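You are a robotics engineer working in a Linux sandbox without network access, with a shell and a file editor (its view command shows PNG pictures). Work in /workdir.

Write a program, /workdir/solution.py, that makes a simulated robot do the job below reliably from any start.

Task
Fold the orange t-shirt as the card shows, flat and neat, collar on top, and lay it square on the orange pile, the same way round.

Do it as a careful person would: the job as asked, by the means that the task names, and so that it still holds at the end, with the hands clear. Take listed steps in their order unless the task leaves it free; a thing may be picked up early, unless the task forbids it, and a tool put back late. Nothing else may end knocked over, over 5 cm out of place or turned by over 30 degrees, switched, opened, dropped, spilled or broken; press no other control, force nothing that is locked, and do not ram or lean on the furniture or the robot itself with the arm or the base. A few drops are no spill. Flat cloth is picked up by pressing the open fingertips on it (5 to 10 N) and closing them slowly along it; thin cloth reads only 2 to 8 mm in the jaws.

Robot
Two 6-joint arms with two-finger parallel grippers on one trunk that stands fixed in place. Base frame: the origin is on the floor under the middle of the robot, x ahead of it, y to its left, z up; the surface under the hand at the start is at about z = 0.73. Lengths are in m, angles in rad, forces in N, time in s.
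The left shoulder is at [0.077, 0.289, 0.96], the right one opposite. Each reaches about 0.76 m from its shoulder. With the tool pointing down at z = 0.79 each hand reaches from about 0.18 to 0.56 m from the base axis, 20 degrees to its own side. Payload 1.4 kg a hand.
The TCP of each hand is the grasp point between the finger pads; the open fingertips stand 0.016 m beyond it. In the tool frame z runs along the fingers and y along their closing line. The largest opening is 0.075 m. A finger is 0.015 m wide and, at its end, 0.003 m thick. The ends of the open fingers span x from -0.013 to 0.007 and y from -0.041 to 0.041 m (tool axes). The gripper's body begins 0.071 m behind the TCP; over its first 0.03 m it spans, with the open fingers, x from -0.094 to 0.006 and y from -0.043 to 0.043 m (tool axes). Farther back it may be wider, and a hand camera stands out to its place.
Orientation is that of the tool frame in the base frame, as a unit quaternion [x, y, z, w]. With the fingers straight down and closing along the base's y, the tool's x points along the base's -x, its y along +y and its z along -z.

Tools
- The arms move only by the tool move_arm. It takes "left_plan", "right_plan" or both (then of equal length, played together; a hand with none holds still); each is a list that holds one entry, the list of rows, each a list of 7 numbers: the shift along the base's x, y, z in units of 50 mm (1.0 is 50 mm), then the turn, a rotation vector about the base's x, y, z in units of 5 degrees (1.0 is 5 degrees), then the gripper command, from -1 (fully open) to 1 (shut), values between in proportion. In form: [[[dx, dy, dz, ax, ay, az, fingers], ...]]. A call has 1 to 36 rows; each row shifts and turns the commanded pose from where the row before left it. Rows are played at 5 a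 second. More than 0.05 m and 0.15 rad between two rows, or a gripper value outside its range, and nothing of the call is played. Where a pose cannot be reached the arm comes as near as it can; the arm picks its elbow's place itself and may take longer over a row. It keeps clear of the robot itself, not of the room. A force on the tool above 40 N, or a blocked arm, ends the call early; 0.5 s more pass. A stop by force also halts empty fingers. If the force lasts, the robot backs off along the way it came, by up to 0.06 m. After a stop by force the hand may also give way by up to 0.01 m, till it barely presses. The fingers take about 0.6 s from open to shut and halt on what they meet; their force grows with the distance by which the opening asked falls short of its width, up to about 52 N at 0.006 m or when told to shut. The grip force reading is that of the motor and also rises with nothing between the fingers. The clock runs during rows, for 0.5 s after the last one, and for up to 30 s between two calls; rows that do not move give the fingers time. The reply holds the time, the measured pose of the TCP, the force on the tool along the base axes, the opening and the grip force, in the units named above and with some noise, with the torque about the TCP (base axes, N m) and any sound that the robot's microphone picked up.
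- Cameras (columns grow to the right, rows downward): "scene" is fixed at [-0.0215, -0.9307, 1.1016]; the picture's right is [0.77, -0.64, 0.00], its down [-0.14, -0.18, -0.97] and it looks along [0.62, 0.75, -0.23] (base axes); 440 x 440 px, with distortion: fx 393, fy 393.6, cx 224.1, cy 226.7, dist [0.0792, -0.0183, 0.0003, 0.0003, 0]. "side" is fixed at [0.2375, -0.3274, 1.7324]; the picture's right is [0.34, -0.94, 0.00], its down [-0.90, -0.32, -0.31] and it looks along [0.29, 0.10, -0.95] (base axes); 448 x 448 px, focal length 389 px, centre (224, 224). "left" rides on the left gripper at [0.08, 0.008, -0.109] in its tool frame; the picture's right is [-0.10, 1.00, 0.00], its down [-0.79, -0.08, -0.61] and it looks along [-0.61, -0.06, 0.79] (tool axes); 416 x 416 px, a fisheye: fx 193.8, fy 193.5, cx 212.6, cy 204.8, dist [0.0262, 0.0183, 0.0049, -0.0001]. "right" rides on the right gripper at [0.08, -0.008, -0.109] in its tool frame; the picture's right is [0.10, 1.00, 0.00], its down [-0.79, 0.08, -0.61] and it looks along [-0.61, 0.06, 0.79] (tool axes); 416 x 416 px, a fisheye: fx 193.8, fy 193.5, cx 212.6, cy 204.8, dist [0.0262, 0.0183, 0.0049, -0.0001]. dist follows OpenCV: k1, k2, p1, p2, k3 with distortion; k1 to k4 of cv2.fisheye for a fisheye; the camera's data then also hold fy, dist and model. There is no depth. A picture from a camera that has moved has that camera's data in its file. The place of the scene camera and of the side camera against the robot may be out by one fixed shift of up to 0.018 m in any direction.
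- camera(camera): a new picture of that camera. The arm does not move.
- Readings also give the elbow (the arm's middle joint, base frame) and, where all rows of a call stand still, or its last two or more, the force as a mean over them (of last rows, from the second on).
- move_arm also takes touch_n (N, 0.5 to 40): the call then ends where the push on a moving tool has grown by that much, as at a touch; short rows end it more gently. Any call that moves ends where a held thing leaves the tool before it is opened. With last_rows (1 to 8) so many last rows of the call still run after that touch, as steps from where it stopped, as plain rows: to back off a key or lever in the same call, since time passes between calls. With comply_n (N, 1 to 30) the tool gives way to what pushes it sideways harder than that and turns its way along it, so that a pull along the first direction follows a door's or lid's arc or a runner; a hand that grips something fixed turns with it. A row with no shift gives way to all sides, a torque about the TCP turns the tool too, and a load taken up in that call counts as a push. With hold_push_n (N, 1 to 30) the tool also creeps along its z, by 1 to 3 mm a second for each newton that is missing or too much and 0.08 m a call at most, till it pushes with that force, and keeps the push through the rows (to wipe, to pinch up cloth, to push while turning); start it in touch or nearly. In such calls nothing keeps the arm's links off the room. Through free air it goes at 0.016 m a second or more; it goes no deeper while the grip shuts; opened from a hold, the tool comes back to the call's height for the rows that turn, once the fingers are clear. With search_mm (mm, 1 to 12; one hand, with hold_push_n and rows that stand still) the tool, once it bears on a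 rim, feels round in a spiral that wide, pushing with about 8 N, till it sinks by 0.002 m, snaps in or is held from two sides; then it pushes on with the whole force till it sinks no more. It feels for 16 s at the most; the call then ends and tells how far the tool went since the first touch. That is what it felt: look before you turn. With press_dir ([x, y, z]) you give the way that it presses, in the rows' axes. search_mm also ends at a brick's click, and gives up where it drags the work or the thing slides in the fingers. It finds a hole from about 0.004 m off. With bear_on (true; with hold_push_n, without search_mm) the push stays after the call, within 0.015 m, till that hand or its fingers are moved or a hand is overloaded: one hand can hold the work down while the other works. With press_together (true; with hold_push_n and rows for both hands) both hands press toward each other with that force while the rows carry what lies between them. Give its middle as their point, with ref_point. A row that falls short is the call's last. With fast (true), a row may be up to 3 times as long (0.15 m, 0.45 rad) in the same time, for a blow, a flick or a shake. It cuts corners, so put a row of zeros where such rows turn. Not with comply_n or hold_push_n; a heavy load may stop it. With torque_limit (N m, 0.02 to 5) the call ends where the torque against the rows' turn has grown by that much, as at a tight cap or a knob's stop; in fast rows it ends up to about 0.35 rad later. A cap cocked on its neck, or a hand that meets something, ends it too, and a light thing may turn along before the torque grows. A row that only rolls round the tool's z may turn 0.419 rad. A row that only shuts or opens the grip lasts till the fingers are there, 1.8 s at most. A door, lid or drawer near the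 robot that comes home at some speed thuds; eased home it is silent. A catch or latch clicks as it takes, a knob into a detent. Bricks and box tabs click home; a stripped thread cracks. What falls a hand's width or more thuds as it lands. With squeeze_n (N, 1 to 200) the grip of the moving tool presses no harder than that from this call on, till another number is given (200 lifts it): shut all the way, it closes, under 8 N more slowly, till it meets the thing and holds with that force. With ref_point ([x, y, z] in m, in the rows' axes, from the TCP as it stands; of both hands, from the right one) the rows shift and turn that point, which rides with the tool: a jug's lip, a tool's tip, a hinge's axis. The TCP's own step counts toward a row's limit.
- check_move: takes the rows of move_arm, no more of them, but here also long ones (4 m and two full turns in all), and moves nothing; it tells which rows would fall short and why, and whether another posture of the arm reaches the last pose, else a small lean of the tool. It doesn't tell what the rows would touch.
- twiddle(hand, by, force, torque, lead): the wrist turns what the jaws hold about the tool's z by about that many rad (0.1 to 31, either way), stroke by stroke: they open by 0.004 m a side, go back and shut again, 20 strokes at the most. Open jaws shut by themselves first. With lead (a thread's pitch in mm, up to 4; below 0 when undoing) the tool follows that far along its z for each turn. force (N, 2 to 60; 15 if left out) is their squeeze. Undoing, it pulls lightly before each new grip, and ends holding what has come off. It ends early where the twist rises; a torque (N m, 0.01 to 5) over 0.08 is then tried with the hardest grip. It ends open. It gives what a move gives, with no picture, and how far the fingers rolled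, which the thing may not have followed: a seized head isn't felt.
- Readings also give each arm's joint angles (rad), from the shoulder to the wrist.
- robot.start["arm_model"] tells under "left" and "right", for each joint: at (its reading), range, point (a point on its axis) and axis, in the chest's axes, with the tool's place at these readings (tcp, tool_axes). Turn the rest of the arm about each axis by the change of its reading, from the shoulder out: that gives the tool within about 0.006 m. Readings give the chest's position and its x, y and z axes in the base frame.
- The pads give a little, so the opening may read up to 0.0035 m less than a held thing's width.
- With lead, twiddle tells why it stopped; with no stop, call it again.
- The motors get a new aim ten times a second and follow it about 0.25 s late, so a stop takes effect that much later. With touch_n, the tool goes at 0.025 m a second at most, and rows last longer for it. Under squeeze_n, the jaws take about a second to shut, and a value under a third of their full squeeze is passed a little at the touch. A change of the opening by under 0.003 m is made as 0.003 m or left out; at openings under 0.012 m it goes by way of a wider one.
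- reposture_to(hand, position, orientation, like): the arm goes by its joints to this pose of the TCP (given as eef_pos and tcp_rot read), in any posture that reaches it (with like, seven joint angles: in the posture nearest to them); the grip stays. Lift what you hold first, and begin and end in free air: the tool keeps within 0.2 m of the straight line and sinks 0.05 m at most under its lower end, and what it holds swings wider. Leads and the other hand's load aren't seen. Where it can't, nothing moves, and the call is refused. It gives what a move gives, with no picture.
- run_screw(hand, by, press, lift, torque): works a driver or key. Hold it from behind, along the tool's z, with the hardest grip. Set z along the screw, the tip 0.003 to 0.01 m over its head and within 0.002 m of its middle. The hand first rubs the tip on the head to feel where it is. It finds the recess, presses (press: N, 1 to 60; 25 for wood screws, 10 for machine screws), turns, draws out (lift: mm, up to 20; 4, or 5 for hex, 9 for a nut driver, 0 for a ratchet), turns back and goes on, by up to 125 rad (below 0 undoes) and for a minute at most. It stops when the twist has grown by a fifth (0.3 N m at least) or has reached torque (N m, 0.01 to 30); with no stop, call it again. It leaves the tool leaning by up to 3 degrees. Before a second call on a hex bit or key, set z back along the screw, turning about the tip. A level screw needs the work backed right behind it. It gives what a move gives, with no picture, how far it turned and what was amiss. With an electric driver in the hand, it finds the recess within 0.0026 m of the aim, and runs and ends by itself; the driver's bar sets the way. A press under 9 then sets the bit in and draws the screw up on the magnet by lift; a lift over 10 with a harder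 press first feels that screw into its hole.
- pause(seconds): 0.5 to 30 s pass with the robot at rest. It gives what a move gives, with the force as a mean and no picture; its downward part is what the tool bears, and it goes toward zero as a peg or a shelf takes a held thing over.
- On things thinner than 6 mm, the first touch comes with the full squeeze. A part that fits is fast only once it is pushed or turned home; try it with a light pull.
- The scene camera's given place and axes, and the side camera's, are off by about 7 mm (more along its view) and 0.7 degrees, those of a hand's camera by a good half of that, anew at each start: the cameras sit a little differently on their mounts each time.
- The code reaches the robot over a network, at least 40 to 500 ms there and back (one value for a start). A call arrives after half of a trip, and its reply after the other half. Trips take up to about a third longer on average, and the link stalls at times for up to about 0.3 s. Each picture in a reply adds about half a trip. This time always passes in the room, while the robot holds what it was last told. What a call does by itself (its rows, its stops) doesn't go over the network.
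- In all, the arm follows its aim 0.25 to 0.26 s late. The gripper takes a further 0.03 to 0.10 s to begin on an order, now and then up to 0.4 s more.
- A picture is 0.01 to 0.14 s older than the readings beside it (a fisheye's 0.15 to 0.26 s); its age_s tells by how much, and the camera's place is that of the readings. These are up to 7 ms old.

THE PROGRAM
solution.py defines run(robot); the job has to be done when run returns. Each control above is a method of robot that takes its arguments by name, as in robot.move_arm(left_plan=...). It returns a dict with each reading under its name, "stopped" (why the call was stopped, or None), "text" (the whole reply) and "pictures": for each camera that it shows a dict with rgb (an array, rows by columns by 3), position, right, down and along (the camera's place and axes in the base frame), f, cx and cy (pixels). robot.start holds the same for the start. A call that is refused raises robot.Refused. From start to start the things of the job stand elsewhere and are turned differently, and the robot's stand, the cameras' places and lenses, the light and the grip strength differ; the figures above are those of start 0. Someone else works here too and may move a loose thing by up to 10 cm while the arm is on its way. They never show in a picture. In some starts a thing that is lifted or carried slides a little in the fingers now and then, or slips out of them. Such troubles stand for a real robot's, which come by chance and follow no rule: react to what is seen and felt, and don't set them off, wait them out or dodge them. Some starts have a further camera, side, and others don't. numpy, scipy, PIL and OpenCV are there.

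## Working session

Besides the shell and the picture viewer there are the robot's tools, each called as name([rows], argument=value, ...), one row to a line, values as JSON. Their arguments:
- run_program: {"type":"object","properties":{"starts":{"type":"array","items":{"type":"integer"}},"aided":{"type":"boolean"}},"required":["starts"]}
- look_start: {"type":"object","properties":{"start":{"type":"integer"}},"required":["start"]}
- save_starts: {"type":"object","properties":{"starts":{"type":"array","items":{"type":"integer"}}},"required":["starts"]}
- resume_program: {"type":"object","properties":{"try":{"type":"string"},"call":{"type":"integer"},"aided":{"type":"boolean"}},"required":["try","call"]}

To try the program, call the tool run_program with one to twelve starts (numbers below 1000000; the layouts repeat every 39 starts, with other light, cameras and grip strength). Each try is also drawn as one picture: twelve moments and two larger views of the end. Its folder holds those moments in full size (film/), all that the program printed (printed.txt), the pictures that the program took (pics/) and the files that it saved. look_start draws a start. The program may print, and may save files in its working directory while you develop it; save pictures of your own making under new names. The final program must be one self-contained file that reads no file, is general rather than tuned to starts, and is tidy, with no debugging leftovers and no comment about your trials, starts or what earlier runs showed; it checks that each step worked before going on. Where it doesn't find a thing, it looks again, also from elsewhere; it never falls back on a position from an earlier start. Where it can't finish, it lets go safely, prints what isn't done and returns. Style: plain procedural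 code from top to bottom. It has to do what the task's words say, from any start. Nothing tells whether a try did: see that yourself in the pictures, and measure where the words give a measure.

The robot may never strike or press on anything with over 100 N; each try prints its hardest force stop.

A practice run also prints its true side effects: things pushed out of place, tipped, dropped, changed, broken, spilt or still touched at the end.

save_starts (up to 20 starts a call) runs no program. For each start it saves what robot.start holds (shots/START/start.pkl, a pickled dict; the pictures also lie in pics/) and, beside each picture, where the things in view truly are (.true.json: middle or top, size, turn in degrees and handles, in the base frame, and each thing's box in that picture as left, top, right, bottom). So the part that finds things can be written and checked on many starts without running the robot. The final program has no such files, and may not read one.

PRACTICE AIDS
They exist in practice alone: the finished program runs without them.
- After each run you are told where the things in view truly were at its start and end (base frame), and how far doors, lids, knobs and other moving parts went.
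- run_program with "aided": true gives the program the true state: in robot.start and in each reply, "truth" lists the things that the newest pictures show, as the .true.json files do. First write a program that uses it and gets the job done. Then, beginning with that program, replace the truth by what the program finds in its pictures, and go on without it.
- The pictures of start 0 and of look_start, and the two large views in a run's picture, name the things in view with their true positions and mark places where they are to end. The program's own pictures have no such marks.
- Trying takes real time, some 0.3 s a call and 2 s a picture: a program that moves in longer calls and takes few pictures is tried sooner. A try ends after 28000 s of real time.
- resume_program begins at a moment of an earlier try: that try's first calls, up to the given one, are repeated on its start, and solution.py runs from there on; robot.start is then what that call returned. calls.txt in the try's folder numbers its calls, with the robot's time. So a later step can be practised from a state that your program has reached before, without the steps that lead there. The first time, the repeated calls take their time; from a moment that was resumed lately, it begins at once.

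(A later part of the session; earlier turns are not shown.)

```bash
cd /workdir; cat src/b_hands.py; cat src/c_job.py
```

```text
# ---------------------------------------------------------------- looking

def at_height(xy, z):
    return np.array([xy[0], xy[1], z])


def point(frame, u, v, z):
    return at_height(placed(frame, [u, v]), z)


def direction(frame, u, v):
    return at_height(spin2(frame[2]) @ [u, v], 0)


def frame_at(centre, angle, local_centre):
    return np.r_[np.asarray(centre) - spin2(angle) @ local_centre, angle]


def crossing(one, other):
    """Where two lines, each given by two points, cross."""
    (a, b), (c, d) = np.asarray(one, float), np.asarray(other, float)
    return a + np.linalg.solve(np.array([b - a, c - d]).T, c - a)[0] * (b - a)


def beside(line, u):
    """How far across its frame a line lies at u."""
    return crossing(line, [(u, 0), (u, 1)])[1]


def facing(hand, lean=0.0, yaw=0.0):
    """Closing along x with the camera outboard, leaning toward the other hand, then turned by yaw (degrees)."""
    return tool(yaw - 90 * SIDE[hand], lean, yaw - 90 * SIDE[hand])


def tilted(R, degrees, onward):
    """R, tilted so that the fingers point that much further onward."""
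    return turn(np.radians(degrees) * np.cross(onward, UP)) @ R


def raised(hand, z=0.82):
    """A waypoint straight above the fingertips."""
    return at_height(where(hand)[0], max(where(hand)[0][2], z)), None, None, 0


def survey():
    """Look at the flat shirt from many postures and learn the arms' errors from it; return its frame and the views."""
    for x, z in ((0.36, 0.99), (0.44, 1.05), (0.32, 1.08)):
        move({hand: [((x, 0.17 * s, z), tool(0, 10), WIDEST)] for hand, s in SIDE.items()}, rest=3)
        views = take(*HANDS)
        frame, cover = spot(views, OUTLINE, np.radians(np.arange(-180, 180, 6)))
        if cover < 0.35:
            continue
        middle = np.clip(placed(frame, MIDDLE)[1], -0.1, 0.1)
        for x, y, z, yaw, tilt, toward in POSTURES:
            move({hand: [((x, middle + s * y, z), tool(s * yaw, tilt, s * toward))] for hand, s in SIDE.items()},
                 rest=3)
            views += take(*HANDS)
        frame, errors, misses = calibrate(views, frame)
        if np.sum(~(misses < 0.003)) < 2:
            S.error = errors
            return frame, views
    raise Failed('no flat shirt was found')


def look(centre):
    """Pictures of both hands from above a place on the table."""
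    x = np.clip(centre[0], 0.3, 0.5)
    move({hand: [raised(hand), ((x, centre[1] + 0.19 * s, 0.97), facing(hand, 15), WIDEST)]
          for hand, s in SIDE.items()}, speed=0.24, rest=3)
    return take(*HANDS)


def near(centre, radius):
    return lambda xy: np.linalg.norm(xy - centre, axis=-1) < radius


def find(outline, guess, z):
    """Look for the shirt, of this outline, around a guess; return its frame and its rim in that frame."""
    centre, views = placed(guess, (outline.min(0) + outline.max(0)) / 2), []
    for aside in ((0, 0), (-0.08, 0.06), (0.04, -0.08)):
        views += look(centre + aside)
        frame, cover = spot(views, outline, guess[2] + np.radians(np.arange(-40, 41, 4)), z, near(centre, 0.15))
        if cover > 0.65:
            rim = rim_of(views, z)
            frame = refine(rim, outline, frame)
            rim = local_to(frame, rim)
            S.expected = outline, frame, z
            return frame, rim[np.abs(outline_distance(outline, rim)) < 0.06]
    raise Failed('the shirt does not lie in the shape that it should have')


def look_right(places):
    """Pictures of the right hand, pointing down, from above these (place, yaw)."""
    views = []
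    for xy, yaw in places:
        move({'right': [raised('right', 0.9), (at_height(xy, 0.985), tool(yaw), WIDEST)]}, rest=3)
        views += take('right')
    return views


def find_pile(views, shirt, radius):
    """The frame of the pile, which lies beyond a radius from the shirt; more pictures are taken where need be."""
    def apart(xy):
        return ~near(shirt, radius)(xy)

    for more in ([], [((0.36, -0.3), 0), ((0.4, -0.45), 0)], [((0.5, -0.35), -60), ((0.3, -0.5), -90)]):
        views = views + look_right(more)
        frame, cover = spot(views, PILE, np.radians(np.arange(-44, 45, 4)), PILE_RIM, apart)
        if cover > 0.45:
            return refine(rim_of(views, PILE_RIM), PILE, frame)
    raise Failed('the pile was not found')


def agreement(views, outline, frame, z):
    """The share of the table beside an outline's edges, close to the hands, that the views show as it should be."""
    xy = grid(0.1, 0.9, -0.7, 0.7, 0.007)
    cloth, seen = plan_view(views, xy, z)
    use = seen & np.any([near(view.p[:2], 0.13)(xy) for view in views], 0)
    d = outline_distance(outline, local_to(frame, xy[use]))
    right = ((cloth[use] > 0.5) == (d < 0))[(np.abs(d) > 0.015) & (np.abs(d) < 0.06)]
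    return right.mean() if len(right) > 50 else 1.0


# ---------------------------------------------------------------- handling cloth

def paths(*poses):
    """Each hand's waypoints out of a sequence of poses of both."""
    return {hand: [pose[hand] for pose in poses] for hand in poses[0]}


def touch_down(grips, opening, push):
    """Set the fingertips down at their (place, orientation) and press, unless the shirt has moved since the look."""
    move({hand: [(tip + 0.08 * UP, R, opening, 0)] for hand, (tip, R) in grips.items()}, rest=2)
    if S.expected and agreement(take(*grips), *S.expected) < 0.9:
        raise Again('the shirt was not where it had been seen')
    S.expected = None
    move({hand: [(tip + z * UP,) for z in (0.035, 0.018, 0.013)] for hand, (tip, R) in grips.items()}, rest=1)
    settle(grips, 0.004, 1)
    if any(np.linalg.norm(where(hand)[0] - tip - 0.013 * UP) > 0.02 for hand, (tip, R) in grips.items()):
        raise Again('a hand did not get to the cloth')
    move({hand: [(tip + 0.006 * UP,), (tip,), (None, None, None, push)] for hand, (tip, R) in grips.items()}, rest=1)


def holding(least=HELD):
    return all(width(hand) > least for hand in HANDS)


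def check_hold():
    if not holding():
        raise Failed('the shirt slipped out of the fingers')


def pinch(grips, opening, push=7, least=HELD):
    """Press the open fingertips on the cloth, close them slowly along it, and lift a little."""
    touch_down(grips, opening, push)
    play({hand: [(S.aim[hand][0] - 0.0004 * (k % 2) * UP, S.aim[hand][1], (1 - t) * opening)
                 for k, t in enumerate((0.2, 0.4, 0.6, 0.8, 1, 1, 1), 1)] for hand in grips})
    tips = {hand: where(hand)[0] for hand in grips}
    move({hand: [(tip, None, 0, 2), (tip + 0.002 * UP, None, 0, 0), (tip + 0.006 * UP,), (tip + 0.018 * UP,)]
          for hand, tip in tips.items()}, rest=1)
    if not holding(least):
        move({hand: [(tip + 0.006 * UP,), (None, None, opening / 2), (None, None, opening), (tip + 0.04 * UP,)]
              for hand, tip in tips.items()}, speed=0.1)
        raise Again('the fingers did not get hold of the cloth')


def grip_span():
    """The place midway between the hands, and half their distance."""
    left, right = where('left')[0][:2], where('right')[0][:2]
    return (left + right) / 2, np.linalg.norm(left - right) / 2


def let_go(onward, opening, sweep):
    """Open with the trailing finger at rest, let it sweep the pinched edge onward, and lift the fingers clear."""
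    ways = {}
    for hand in HANDS:
        tip, R = S.goal[hand][:2]
        aside = R[:, 1] * np.sign(R[:, 1] @ onward) * opening / 2
        for angle in np.radians(np.arange(0, 80, 5)):
            end = tip + aside + (turn(SIDE[hand] * angle * UP) * (sweep + opening / 2) - np.eye(3) * opening / 2) @ onward
            if room(hand, end, reachable(hand, end, R)) > 0.002:
                break
        ways[hand] = [(tip + t * aside, R, t * opening, 0) for t in (0.35, 0.7, 1)]
        ways[hand] += [(end + z * UP,) for z in (0, 0.01, 0.06)]
    move(ways, speed=0.09)


def slide(frame, middle, stops, spots, z, lean=0.0, follow=1.0):
    """Slide the cloth under shut fingertips at its spots (place, orientation), its middle going through stops."""
    def pose(hand, at):
        place, R = spots[hand]
        return point(at, *place, z), tilted(turn(follow * (at[2] - frame[2]) * UP) @ R, lean, [0, -SIDE[hand], 0])

    touch_down({hand: pose(hand, frame) for hand in spots}, 0, 4)
    last, frames = np.r_[placed(frame, middle), frame[2]], []
    for stop in np.array(stops):
        count = int(np.ceil(abs(stop[2] - last[2]) / 0.125 + 0.001))
        frames += [frame_at((x, y), angle, middle) for x, y, angle in np.linspace(last, stop, count + 1)[1:]]
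        last = stop
    move({hand: [pose(hand, at) for at in frames] for hand in spots}, speed=0.18, rest=1)
    tips = {hand: at_height(where(hand)[0], z) for hand in spots}
    move({hand: [(tip + 0.005 * UP, None, None, 0), (tip + 0.04 * UP,), (tip + [0, 0.05 * SIDE[hand], 0.07],)]
          for hand, tip in tips.items()})
    return frames[-1]


# ---------------------------------------------------------------- the steps
# Each takes the shirt's frame, its rim in that frame and the number of tries so far, and returns where it should lie.

def turn_sideways(frame, rim, tries):
    """Slide the flat shirt a quarter turn, so that its hem lies at the left hand and its collar at the right."""
    y = placed(frame, MIDDLE)[1]
    stops = [(0.47, y + 0.085, -0.47), (0.475, y + 0.09, -1.1), (0.475, min(y + 0.095, 0.18), -1.64)]
    spots = {'left': ((0.11, 0.14), tool(0)), 'right': ((0.39, -0.15), tool(90))}
    return slide(frame, MIDDLE, stops, spots, TABLE + CLOTH)


def turn_face_down(frame, rim, tries):
    """Lift the shirt by the line of its first side fold and lay it away from the robot: face down, that side in."""
    v = -HALF_WIDTH - 0.008
    ends = {'left': crossing(edge(rim, (0, -0.16), (0, 0), 0.02), [(0, v), (1, v)])[0] + 0.012,
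            'right': crossing(edge(rim, (0.486, -0.078), (0.451, -0.169), 0.02), [(0, v), (1, v)])[0] - 0.014}
    pinch({hand: (point(frame, ends[hand] + 0.004 * tries * s, v, TABLE + CLOTH), facing(hand))
           for hand, s in SIDE.items()}, 0.04 + 0.004 * tries)
    (x, y), half = grip_span()

    def carry(*ways):
        return {hand: [((x, y + s * (half + 0.003), z), tool(-90 * s, tilt), 0, 0) for x, z, tilt in ways]
                for hand, s in SIDE.items()}

    move(carry((x, 0.79, 0), (x, 0.93, 8), (0.3, 1.05, 25), (0.255, 1.085, 30),
               *[(0.247 + 0.002 * k, 1.1 + 0.008 * k, 32) for k in range(6)]), speed=0.18, rest=5)
    check_hold()
    move(carry((0.305, 1.112, 30), (0.375, 1.067, 26), (0.45, 1.005, 22), (0.51, 0.945, 19), (0.555, 0.895, 19),
               (0.593, 0.86, 23), (0.623, 0.82, 27), (0.647, 0.787, 31), (0.666, 0.761, 35), (0.675, 0.75, 36)),
         speed=0.7)
    move({hand: [(S.goal[hand][0] + z * UP, None, 0.03, 0) for z in (0.0005, 0.001, 0.0015, 0.002, 0.07)]
          for hand in HANDS}, speed=0.18)
    return frame_at((0.69 - HALF_WIDTH, y - 0.013), -np.pi / 2, MIDDLE)


def fold_second_side(frame, rim, tries):
    """Take the near side by its hem corner and its sleeve's tip, and fold it in to leave the card's width."""
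    far = edge(rim, (0.04, HALF_WIDTH), (0.42, HALF_WIDTH))
    corner = crossing(edge(rim, (0.02, -0.182), (0.26, -0.182), 0.04), edge(rim, (0, -0.16), (0, 0.08)))
    neck = edge(rim, (NECK, -0.03), (NECK, 0.03), 0.025)[:, 0].mean()
    cuff = rim[near((0.37, -0.27), 0.07)(rim)]
    if len(cuff) < 3:
        raise Again('the sleeve was not found')
    out = cuff @ [0.236, -0.972]
    tip = cuff[out > out.max() - 0.003].mean(0)
    opening, onward = 0.034 + 0.004 * tries, direction(frame, 0, 1)
    places = {'left': corner + [0.013, 0], 'right': tip + [-0.005, 0.002]}
    hold = {hand: facing(hand, 0, np.degrees(frame[2]) + 90) for hand in HANDS}
    pinch({hand: (point(frame, u, v + opening / 2 + 0.003 * tries, TABLE + CLOTH), hold[hand])
           for hand, (u, v) in places.items()}, opening)
    ways = {}
    curl = np.clip([neck - 0.101, -0.279] - tip, [-0.015, -0.008], [0.015, 0.008])
    for hand, spread, tilt, top in (('left', 0, 25, 0.747), ('right', curl, 37, 0.753)):
        held = local_to(frame, where(hand)[0][:2])
        u, v = held + spread
        fold = beside(far, held[0]) - 2 * HALF_WIDTH - 0.002
        radius = fold - v - opening / 2
        arc = ((-0.6, -0.004, 0.42, 0.742, 0), (0, 0.004, 0.92, 0.74, 0.2), (0.55, -0.002, 0.5, 0.75, 0.6),
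               (1, -0.014, 0, top + 0.006, 1), (1, -0.012, 0, top, 1))
        ways[hand] = [(point(frame, held[0], held[1] + 0.004, 0.754), None, 0, 0)]
        ways[hand] += [(point(frame, u, fold + a * radius + b, z + k * radius), tilted(hold[hand], t * tilt, onward))
                       for a, b, k, z, t in arc]
    move(ways, speed=0.14, rest=1)
    check_hold()
    let_go(onward, 0.05, 0.045)
    return frame


def strip_sides(rim):
    """The two long edges of the shirt with its sides in, which have to be about the card's width apart."""
    left, right = (edge(rim, (0.02, s * HALF_WIDTH), (0.44, s * HALF_WIDTH)) for s in (1, -1))
    if abs((left - right)[:, 1].mean() - 2 * HALF_WIDTH) > 0.035:
        raise Failed('the sides are not folded in to the right width')
    return left, right


def turn_collar_away(frame, rim, tries):
    """Slide the shirt a quarter turn back, so that its hem lies near the robot."""
    strip_sides(rim)
    y = placed(frame, MIDDLE)[1]
    lane = np.clip(y - 0.105, -0.02, 0.06)
    stops = [(0.49, (y + lane) / 2 + 0.01, -np.pi / 4), (0.485, lane, 0.12)]
    spots = {'left': ((0.07, 0), tool(-90)), 'right': ((0.42, -0.06), tool(0))}
    return slide(frame, MIDDLE, stops, spots, TABLE + 2 * CLOTH, 20)


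def far_hold(tip):
    """The most upright orientation in which the left hand reaches a place over the pile with the packet."""
    options = sorted(((lean, more) for lean in range(42, 81, 3) for more in (10, 20, 30)), key=lambda o: o[0] + o[1] / 2)
    return max((facing('left', lean, np.degrees(S.pile[2]) + more) for lean, more in options),
               key=lambda R: min(room('left', tip, R), 0.02))


def left_reaches(u, v, z, spare=0.003):
    tip = point(S.pile, u, v, z)
    return room('left', tip, far_hold(tip)) > spare


def left_grip():
    """How far from the packet's middle line the left hand has to hold it to reach the pile's far end."""
    return next((v for v in np.arange(0.072, 0.086, 0.002) if left_reaches(LAY_END - PLEAT, v, LAY_HEIGHT)), 0.086)


def fold_hem_up(frame, rim, tries):
    """Take the hem by its corners and lay it, in a taut arc, on the shoulders."""
    left, right = strip_sides(rim)
    hem = edge(rim, (0, -0.08), (0, 0.08))
    corners = {'left': crossing(left, hem), 'right': crossing(right, hem)}
    fold = edge(rim, (NECK, -0.03), (NECK, 0.03), 0.02)[:, 0].mean() - LENGTH
    opening, onward = 0.031 + 0.005 * tries, direction(frame, 1, 0)
    hold = {hand: facing(hand, 33, np.degrees(frame[2])) for hand in HANDS}
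    pinch({hand: (point(frame, *corners[hand] + [opening / 2 - 0.002 + 0.003 * tries, -0.012 * s], TABLE + 2 * CLOTH),
                  hold[hand]) for hand, s in SIDE.items()}, opening, 6)
    held = {hand: local_to(frame, where(hand)[0][:2]) for hand in HANDS}
    half = min((corners['left'][1] - corners['right'][1]) / 2 - 0.007, grip_span()[1] + 0.008)
    start, middle = (held['left'][1] + held['right'][1]) / 2, (left[1, 1] + right[1, 1]) / 2
    end = start + middle - (corners['left'][1] + corners['right'][1]) / 2 - (left_grip() - 0.072) / 2
    arc = ((-0.93, -0.015, 0.12, 0.745, 0), (-0.5, -0.005, 0.55, 0.74, 0), (-0.05, 0, 1, 0.731, 3),
           (0.1, 0, 1, 0.731, 6), (0.55, 0, 0.55, 0.745, 22), (1, -0.01, 0, 0.762, 45))
    ways = {}
    for hand, s in SIDE.items():
        radius = fold - 0.007 - held[hand][0] - opening / 2
        ways[hand] = [(point(frame, fold + a * radius + b, np.interp(a, [-1, 1], [start, end]) + s * half,
                             z + k * radius), tilted(hold[hand], tilt, onward), 0, 0) for a, b, k, z, tilt in arc]
    move(ways, speed=0.17, rest=1)
    check_hold()
    let_go(onward, 0.04, 0.027)
    return np.r_[placed(frame, [fold + PACKET[1, 0], middle]), frame[2] - np.pi]


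def pickup():
    """The frame, beside the pile, in which both hands can take the packet by its open end."""
    lane = max(S.pile[1] + 0.31, -0.05)
    return np.array([0.415, lane, np.radians(16 + 70 * lane)])


def turn_round(frame, rim, tries):
    """Slide the packet, pressed along a diagonal, toward its pickup frame; a stroke turns it a quarter at the most."""
    goal, yields = pickup(), 0.89
    way = np.copysign(1, goal[2] - frame[2])
    first = way * ((way * frame[2] + np.pi / 4 + 1.05) % (np.pi / 2) - 1.05)
    stroke = way * min(abs(goal[2] - frame[2]) / yields, 0.9 - way * first)
    stops = [(min(frame[0], 0.44), (frame[1] + goal[1]) / 2, frame[2] + stroke / 10), (*goal[:2], frame[2] + stroke)]
    spots = {hand: (spin2(first - frame[2]) @ [0, 0.0935 * s] + [0.007, 0], facing(hand, 29, np.degrees(first) / 2))
             for hand, s in SIDE.items()}
    slide(frame, (0, 0), stops, spots, 0.74, follow=0.5)
    return np.r_[goal[:2], frame[2] + yields * stroke]


def packet_hold(hand, heading, lean=40):
    """The left hand leans in, for reach. The right one stands more upright, with its camera inboard."""
    return facing(hand, lean, heading) if hand == 'left' else tool(heading - 90, 16, heading + 90)


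def take_packet(frame, rim, pleat):
    """Pinch hem and shoulders together; return how far left of the packet's middle line the hands' middle is."""
    heading, inward = np.degrees(frame[2]), direction(frame, 1, 0)
    middle = np.mean([beside(edge(rim, (-0.085, s * HALF_WIDTH), (0.085, s * HALF_WIDTH)), -0.05) for s in (1, -1)])
    across, opening = {'left': middle + left_grip(), 'right': middle - 0.072}, min(pleat + 0.008, WIDEST)
    shoulders = rim[(rim[:, 0] < -0.08) & (np.abs(rim[:, 1:] - list(across.values())).min(1) < 0.008), 0]
    if len(shoulders) < 4:
        raise Again("the packet's open end was not found")
    u = np.median(shoulders) + pleat - opening / 2
    move({'right': [(point(frame, u, across['right'], 0.93), packet_hold('right', heading))]})
    pinch({hand: (point(frame, u, across[hand], 0.737), tilted(packet_hold(hand, heading), 6, inward))
           for hand in HANDS}, opening, 5, BOTH_HALVES)
    return local_to(frame, grip_span()[0])[1] - middle


def look_at_pile():
    return look_right([(S.pile[:2] + [0.06, 0], 0), (S.pile[:2] + [0, -0.06], -90)])


def fold_offset():
    """How far left of the pile's middle the right hand sees the fold end of the half-laid packet."""
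    u, v = local_to(S.pile, rim_of(take('right'), PILE_TOP + 0.015)).T
    sides = [s * v[(u > -0.1) & (u < -0.065) & (s * v > 0.06) & (s * v < 0.16)] for s in (1, -1)]
    out = [max(np.percentile(side, 70) - 0.1, 0) if len(side) else 0 for side in sides]
    return (out[0] - out[1]) / max(np.count_nonzero(out), 1)


def turn_over_onto_pile(frame, rim, tries):
    """Lift the packet by its open end till it hangs, and lay it on the pile from the near edge on, collar up."""
    for _ in range(3):
        if np.any(np.abs(frame - pickup()) > [0.025, 0.025, 0.11]):
            frame, rim = find(PACKET, turn_round(frame, rim, tries), PACKET_RIM)
    move({'left': [((0.36, 0.25, 0.95), facing('left', 25, np.degrees(frame[2])))]})
    S.pile = find_pile(look_at_pile(), frame[:2], 0.17)
    pleat = PLEAT + 0.008 * tries
    aside = take_packet(frame, rim, pleat) + 0.002
    centre, half = grip_span()
    half, hang = half + 0.002, PILE_TOP + LENGTH - pleat + 0.016
    heading, onward = np.degrees(S.pile[2]), direction(S.pile, 1, 0)
    first = max(LAY_START, (PLATE[0] + 0.007 - S.pile[0] + half * abs(onward[1])) / onward[0])
    end, off = LAY_END - pleat, 0.0
    start = np.r_[centre, frame[2]]
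    midway = (start + np.r_[placed(S.pile, [first, 0]), S.pile[2]]) / 2

    def carried(at, u, z, lean=40):
        return {hand: (point(at, u, s * half, z), packet_hold(hand, np.degrees(at[2]), lean), 0, 0)
                for hand, s in SIDE.items()}

    def on_way(s, t):
        """Where over the pile a hand is after a share of the way along it."""
        rise, skew = np.interp(t, [0, 0.27, 0.66, 0.88, 1], [1, 0.82, 0.46, 0.2, 0]), -s * GAIN_SKEW * off / 2
        return np.array([first + t * (end - first + skew), aside + s * half + t * shift - (1 - t) * GAIN_SHIFT * off,
                         LAY_HEIGHT + rise * (hang - LAY_HEIGHT + skew)])

    shift = next((d for d in np.arange(0, 0.01, 0.002) if left_reaches(end, aside + half + d, LAY_HEIGHT)), 0.01)
    last = next((t for t in np.arange(1, 0.6, -0.03) if left_reaches(*on_way(1, t))), 0.6)
    stretched = far_hold(point(S.pile, *on_way(1, last)))

    def laid(t, higher=0.0, further=0.0):
        left = stretched if t > 0.5 else facing('left', 60, min(heading, 90 * t - 10 - 0.3 * heading))
        right = tilted(packet_hold('right', heading), np.interp(t, [0.66, 1], [0, 8]), onward)
        return {'left': (point(S.pile, *on_way(1, min(t, last)) + [0, further, higher]), left, 0, 0),
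                'right': (point(S.pile, *on_way(-1, t) + [0, further, higher]), right, 0, 0)}

    move(paths(carried(start, 0.01, 0.8), carried(start, 0.035, 0.88), carried(start, 0.06, 0.95),
               carried(start, 0.05, hang + 0.035, 45), carried(midway, 0.03, hang + 0.035, 50),
               laid(0, 0.035, 0.03), laid(0, 0.032, 0.008)), speed=0.13)
    for attempts_left in (2, 1, 0):
        move(paths(laid(0, 0.03)), speed=0.08, rest=6)
        settle(HANDS, 0.004, 1)
        check_hold()
        move(paths(*[laid(t) for t in (0, 0.27, 0.66)]), speed=0.12, rest=3)
        seen = fold_offset()
        if abs(seen) < RELAY or not attempts_left:
            break
        move(paths(laid(0.27), laid(0), laid(0, 0.03)), speed=0.12)
        off = np.clip(off + seen, -0.03, 0.03)
    move(paths(laid(0.88), laid(1)), speed=0.12, rest=2)
    let_go(onward, 0.05, 0.116 - end)
    move({'left': [(where('left')[0] + [0, 0.1, 0.06], facing('left', 55)), ((0.36, 0.2, 0.97), facing('left', 25))]})
    return S.pile


def stroke_collar(lanes, height):
    """Stroke the top toward the collar with the right hand's open fingers, so that the pinched end lies flat."""
    heading, ways = np.degrees(S.pile[2]), [raised('right', 0.86)]
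    for v in lanes:
        ways += [(point(S.pile, u, v, PILE_TOP + z), tool(heading, 20, heading), 0.048, 0)
                 for u, z in ((-0.01, 0.07), (0, 0.032), (0.05, height + 0.003), (0.13, height), (0.135, 0.07))]
    move({'right': ways}, speed=0.12)


def pat_flat(u):
    """Pat a row across the packet with the right hand's open fingers."""
    ways = [raised('right', 0.86)]
    for v in (0.08, 0.04, 0, -0.04, -0.08):
        ways += [(point(S.pile, u, v, PILE_TOP + z), tool(np.degrees(S.pile[2]) - 90), 0.045, 0)
                 for z in (0.06, 0.02, 0.007, 0.006, 0.02, 0.06)]
    move({'right': ways}, speed=0.15)


def overhang():
    """How far the cloth is seen to stand out beyond the pile's outline."""
    rim = local_to(S.pile, rim_of(look_at_pile(), PILE_TOP + 0.01))
    out = outline_distance(PILE, rim)
    return np.percentile(np.r_[0, out[out < 0.12]], 97)


def do(step, outline, guess, z):
    """Find the shirt in the shape that the last step should have left, and do the next, up to three times."""
    for tries in range(3):
        guess, rim = find(outline, guess, z)
        try:
            return step(guess, rim, tries)
        except Again as trouble:
            reason = str(trouble)
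    raise Failed(reason)


def give_up():
    """Lower what the hands hold, open them and lift them clear."""
    for hand in HANDS:
        S.goal[hand] = (*where(hand), S.opening[hand], 0.0)
    try:
        if any(S.opening[hand] == 0 and width(hand) > HELD for hand in HANDS):
            move({hand: [(np.minimum(np.maximum(where(hand)[0], [0.3, -1, 0]), [1, 1, 0.83]),)] for hand in HANDS}, 0.12)
        move({hand: [(None, None, WIDEST), (None,), (None,), raised(hand, 0.92)] for hand in HANDS}, 0.12)
    except (Failed, S.robot.Refused) as trouble:
        print('The hands could not be lifted clear:', trouble)


def run(robot):
    begin(robot)
    steps = (('turning the shirt sideways', turn_sideways, OUTLINE, 0.003),
             ('turning it face down', turn_face_down, OUTLINE, 0.003),
             ('folding its sides in', fold_second_side, ONE_SIDE_IN, 0.003),
             ('turning its hem toward the robot', turn_collar_away, STRIP, 0.007),
             ('folding its hem up', fold_hem_up, STRIP, 0.007),
             ('turning the packet sideways', turn_round, PACKET, 0.011),
             ('turning its open end toward the robot', turn_round, PACKET, 0.011),
             ('turning it over onto the pile', turn_over_onto_pile, PACKET, 0.011))
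    todo = [name for name, *_ in steps] + ['smoothing it']
    try:
        frame, views = survey()
        S.pile = find_pile(views, placed(frame, MIDDLE), 0.27)
        for _, step, outline, height in steps:
            frame = do(step, outline, frame, TABLE + height)
            todo.pop(0)
        stroke_collar((-0.048, 0.048), 0.022)
        stroke_collar((0,), 0.017)
        for u in (-0.077, -0.01, 0.06):
            pat_flat(u)
        if overhang() > 0.03:
            print('Not done: the shirt is on the pile, but not square with it.')
    except (Failed, robot.Refused) as trouble:
        give_up()
        print('Stopped, because %s. Not done: %s.' % (trouble, ', '.join(todo)))
```

```bash
cd /workdir; cat dev/harness.py; cat dev/v1.py; cat dev/build.sh; ls; ls dev
```

```text
# ---- dev harness
import os,re,time,pickle,builtins
np.set_printoptions(precision=4,suppress=True,linewidth=220)
LOG=open('log.txt','w');T0=time.time();DRY=False
_m=re.search(r'start(\d+)',os.getcwd());START=int(_m.group(1)) if _m else -1
def note(*a): builtins.print(*a,file=LOG,flush=True)
REC=[]
def trace(steps):
    if DRY: return
    REC.append((dict(S.aim),{k:v for k,v in S.now.items() if k not in('pictures','truth')}));pickle.dump(REC,open('rec.pkl','wb'))
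    r=S.now;notes=[l[:200] for l in r['text'].split('\n') if 'reach' in l or 'sound' in l.lower() or 'short' in l]
    note('  t=%.1f w=%.0f'%(r['time'],time.time()-T0),*['%s %s err%s F%s w%.4f g%.0f'%(h[0],where(h)[0],np.round((where(h)[0]-S.goal[h][0])*1e3).astype(int),np.round(r[h+'_force']).astype(int),r[h+'_grip_width'],r[h+'_finger_force']) for h in steps],r['stopped'] or '',*notes)
NPIC=[0]
def save(name,im):
    NPIC[0]+=1;cv2.imwrite('v%02d_%s.jpg'%(NPIC[0],name),im[:,:,::-1],[1,92])
def composite(views,z=TABLE+CLOTH,x=(0.1,0.8),y=(-0.6,0.5),res=0.0015,marks=()):
    xy=grid(x[0],x[1],y[0],y[1],res)[::-1,::-1];P=np.concatenate([xy,np.full(xy.shape[:2]+(1,),z)],-1)
    tot=np.zeros(xy.shape[:2]+(3,));W=np.zeros(xy.shape[:2])
    for v in views:
        d=P-eye(v)[0];w=(1.0001-sample(v,v.hidden.astype(np.float32),P))*(d[...,2]/(d**2).sum(-1))**8
        tot+=w[...,None]*sample(v,v.picture['rgb'],P);W+=w
    im=(tot/W[...,None]).astype(np.uint8).copy();o=im.copy()
    px=lambda p:(int(round((xy[0,0,1]-p[1])/res)),int(round((xy[0,0,0]-p[0])/res)))
    for g in np.arange(-1,1,0.1):
        cv2.line(o,px((g,1)),px((g,-1)),(0,255,255),1);cv2.line(o,px((0,g)),px((1,g)),(0,255,255),1)
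    im=cv2.addWeighted(im,0.8,o,0.2,0)
    for g in np.arange(-1,1,0.1):
        cv2.putText(im,'%.1f'%g,(2,px((g,0))[1]),0,0.4,(0,0,255),1);cv2.putText(im,'%.1f'%g,(px((0,g))[0],12),0,0.4,(0,0,255),1)
    for m in marks:
        m=np.atleast_2d(m)
        if len(m)==1: cv2.circle(im,px(m[0]),3,(0,255,0),1)
        else: cv2.polylines(im,[np.array([px(p) for p in m])],True,(0,0,255),1)
    return im
def snap(name,*cams):
    if DRY: return
    for c in cams[::-1]:
        try: r=S.robot.camera(camera=c)
        except Exception as e: continue
        save(name+'_'+c,r['pictures'][c]['rgb'])
    for t in r.get('truth',[]):
        if t['name']=='orange t-shirt': note('   truth',dict({k:v for k,v in t.items() if k not in('name','box')},snap=name))
        elif t['name'].startswith('folded') and t['centre'][2]>0.75: note('   pile',name,t['centre'],t['yaw'])
def keep_state():
    pickle.dump({k:getattr(S,k) for k in('error','mount','base','middle','pile')},open('state.pkl','wb'))
def top_views(name):
    V=[];pile=S.pile;c=at_height(pile[:2],0.79)
    for d in((-0.06,0.07),(0.07,0.07),(0.07,-0.07),(-0.06,-0.07),(0,0)):
        cam=at_height(placed(pile,d),1.04);a=c-cam;R0=tool(-30,0.7*np.degrees(np.arctan2(np.hypot(*a[:2]),-a[2])),np.degrees(np.arctan2(a[1],a[0])));R=R0
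        for _ in range(2):
            tip=cam-R@(S.mount['right'][0]-TIP);R=reachable('right',tip,R0)
        move({'right':[raised('right',0.87),(tip,R,WIDEST)][len(V)>0:]},rest=3);V+=take('right')
    if not DRY:
        pickle.dump([(v.hand,v.picture) for v in V],open('set_%s.pkl'%name,'wb'));snap(name,'scene');keep_state()
def resume(robot):
    S.robot,S.now,S.expected=robot,robot.start,None
    for k in('error','base','middle'): setattr(S,k,{h:np.array(v) for h,v in STATE[k].items()})
    for k in('mount','aim'): setattr(S,k,{h:tuple(np.array(x) for x in v) for h,v in STATE[k].items()})
    S.opening={h:WIDEST for h in HANDS};S.goal={h:(*where(h),WIDEST,0.0) for h in HANDS};S.pile=np.array(STATE['pile'])
def wrap(f):
    old=globals()[f.__name__.lstrip('_')];globals()[f.__name__.lstrip('_')]=lambda *a,**k:f(old,*a,**k)
STAGE=['start']
@wrap
def _play(old,steps,fast=False):
    try: old(steps,fast)
    finally: trace(steps)
@wrap
def _do(old,step,*a):
    STAGE[0]=step.__name__;note('STEP',step.__name__);keep_state();return old(step,*a)
NAMES=dict(turn_sideways='flat',turn_face_down='turned',fold_second_side='flipped',turn_collar_away='sides',fold_hem_up='strip',turn_round='packet',turn_over_onto_pile='round')
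@wrap
def _spot(old,*a,**k):
    f,c=old(*a,**k);note('  spot',f,'cover %.2f'%c);return f,c
@wrap
def _look(old,c):
    S.seen=old(c);return S.seen
@wrap
def _find(old,outline,guess,z):
    f,rim=old(outline,guess,z);name=NAMES.get(STAGE[0],STAGE[0]);name=('packet' if guess[2]<-2.3 else 'half' if guess[2]<-0.8 else 'round') if len(outline)==4 else name;note('SEE',name,'guess',guess,'found',f)
    c=placed(f,(outline.min(0)+outline.max(0))/2);r=0.33 if len(outline)>4 else 0.2
    save(name,composite(S.seen,z,x=(c[0]-r,c[0]+r),y=(c[1]-r,c[1]+r),res=r/250,marks=[placed(f,outline)]));snap(name,'scene')
    pickle.dump([(v.hand,v.picture) for v in S.seen],open('set_%s.pkl'%name,'wb'))
    return f,rim
@wrap
def _find_pile(old,*a):
    f=old(*a);note('PILE',f);return f
AGREE=[False]
@wrap
def _agreement(old,views,*a):
    x=old(views,*a);note('AGREE',STAGE[0],'%.3f'%x)
    if not DRY: pickle.dump(([(v.hand,v.picture) for v in views],a),open('hover_%s.pkl'%STAGE[0],'wb'))
    return x if AGREE[0] else 1.0
@wrap
def _pinch(old,*a,**k):
    try: old(*a,**k);note('PINCH',STAGE[0],['%.4f'%width(h) for h in HANDS])
    except Again as e: note('AGAIN',STAGE[0],e);raise
@wrap
def _check_hold(old):
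    note('HOLD',STAGE[0],['%.4f'%width(h) for h in HANDS])
    if STAGE[0]=='turn_over_onto_pile':
        snap('carry%d'%MID[0],'scene')
    old()
@wrap
def _let_go(old,*a):
    if STAGE[0]=='turn_over_onto_pile': snap('laid','scene','right')
    old(*a)
@wrap
def _overhang(old):
    x=old();note('OVERHANG %.4f'%x);return x
MID=[0]
@wrap
def _fold_offset(old):
    if DRY: MID[0]+=1;return 0.012 if MID[0]==1 else 0
    global take
    real=take;V=real('right');take=lambda *a:V
    try: x=old()
    finally: take=real
    name='mid%d'%MID[0];MID[0]+=1;note('MID',name,'%.4f'%x);pickle.dump([(v.hand,v.picture) for v in V+real('left')],open('set_%s.pkl'%name,'wb'));keep_state();snap(name,'scene')
    return x
@wrap
def _begin(old,robot):
    old(robot)
    if DRY: return
    real=robot.move_arm
    class R:
        Refused=robot.Refused;start=robot.start;camera=staticmethod(robot.camera);pause=staticmethod(robot.pause)
        @staticmethod
        def move_arm(**k):
            r=real(**k)
            if r['stopped']: note('STOP',r['time'],r['stopped'][:200])
            return r
    S.robot=R
ORDER=[9,12,14,8,15,19,0,10,3,11,1,16]
_i=ORDER.index(START%39) if START%39 in ORDER else 0
GAIN_SHIFT,GAIN_SKEW=[(1,0),(0,0.8),(0.5,0.4)][_i%3]
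PLEAT=[0.061,0.067][(_i//3)%2]
note('VAR shift',GAIN_SHIFT,'skew',GAIN_SKEW,'pleat',PLEAT)
AGREE[0]=True
_n=[0]
@wrap
def _stroke_collar(old,*a):
    snap('end0','scene') if _n[0]==0 else top_views('end1')
    _n[0]+=1;old(*a)
@wrap
def _overhang(old):
    top_views('end2');return old()
#!/bin/bash
# usage: build.sh experiment.py
cd /workdir; cat src/*.py dev/harness.py dev/$1 > solution.py; python3 -c "import ast;ast.parse(open('/workdir/solution.py').read())"
dev
pics
runs
shots
solution.py
src
src_014
src_022
src_023
start0
build.sh
cam.py
common.py
dbg.py
e1.py
e2.py
e3.py
e4.py
e5.py
e6.py
e7.py
e8.py
e9.py
e_cal.py
edge.py
ends.py
fin.py
fitcam.py
fitjoint.py
fitjoint2.py
gap.py
ghost.py
harness.py
harness_old.py
kin.py
lag.py
lib.py
mock.py
mock_old.py
off.py
order.py
pick.py
pilecrop.py
pilefit.py
r1.py
rb.py
reach4.py
refit.py
rv.py
sh.sh
sheet.py
st.py
stack.py
stereo.py
sysid.py
t_cal.py
t_cal2.py
tips.py
tl.py
truths.py
turnmap.py
v1.py
```

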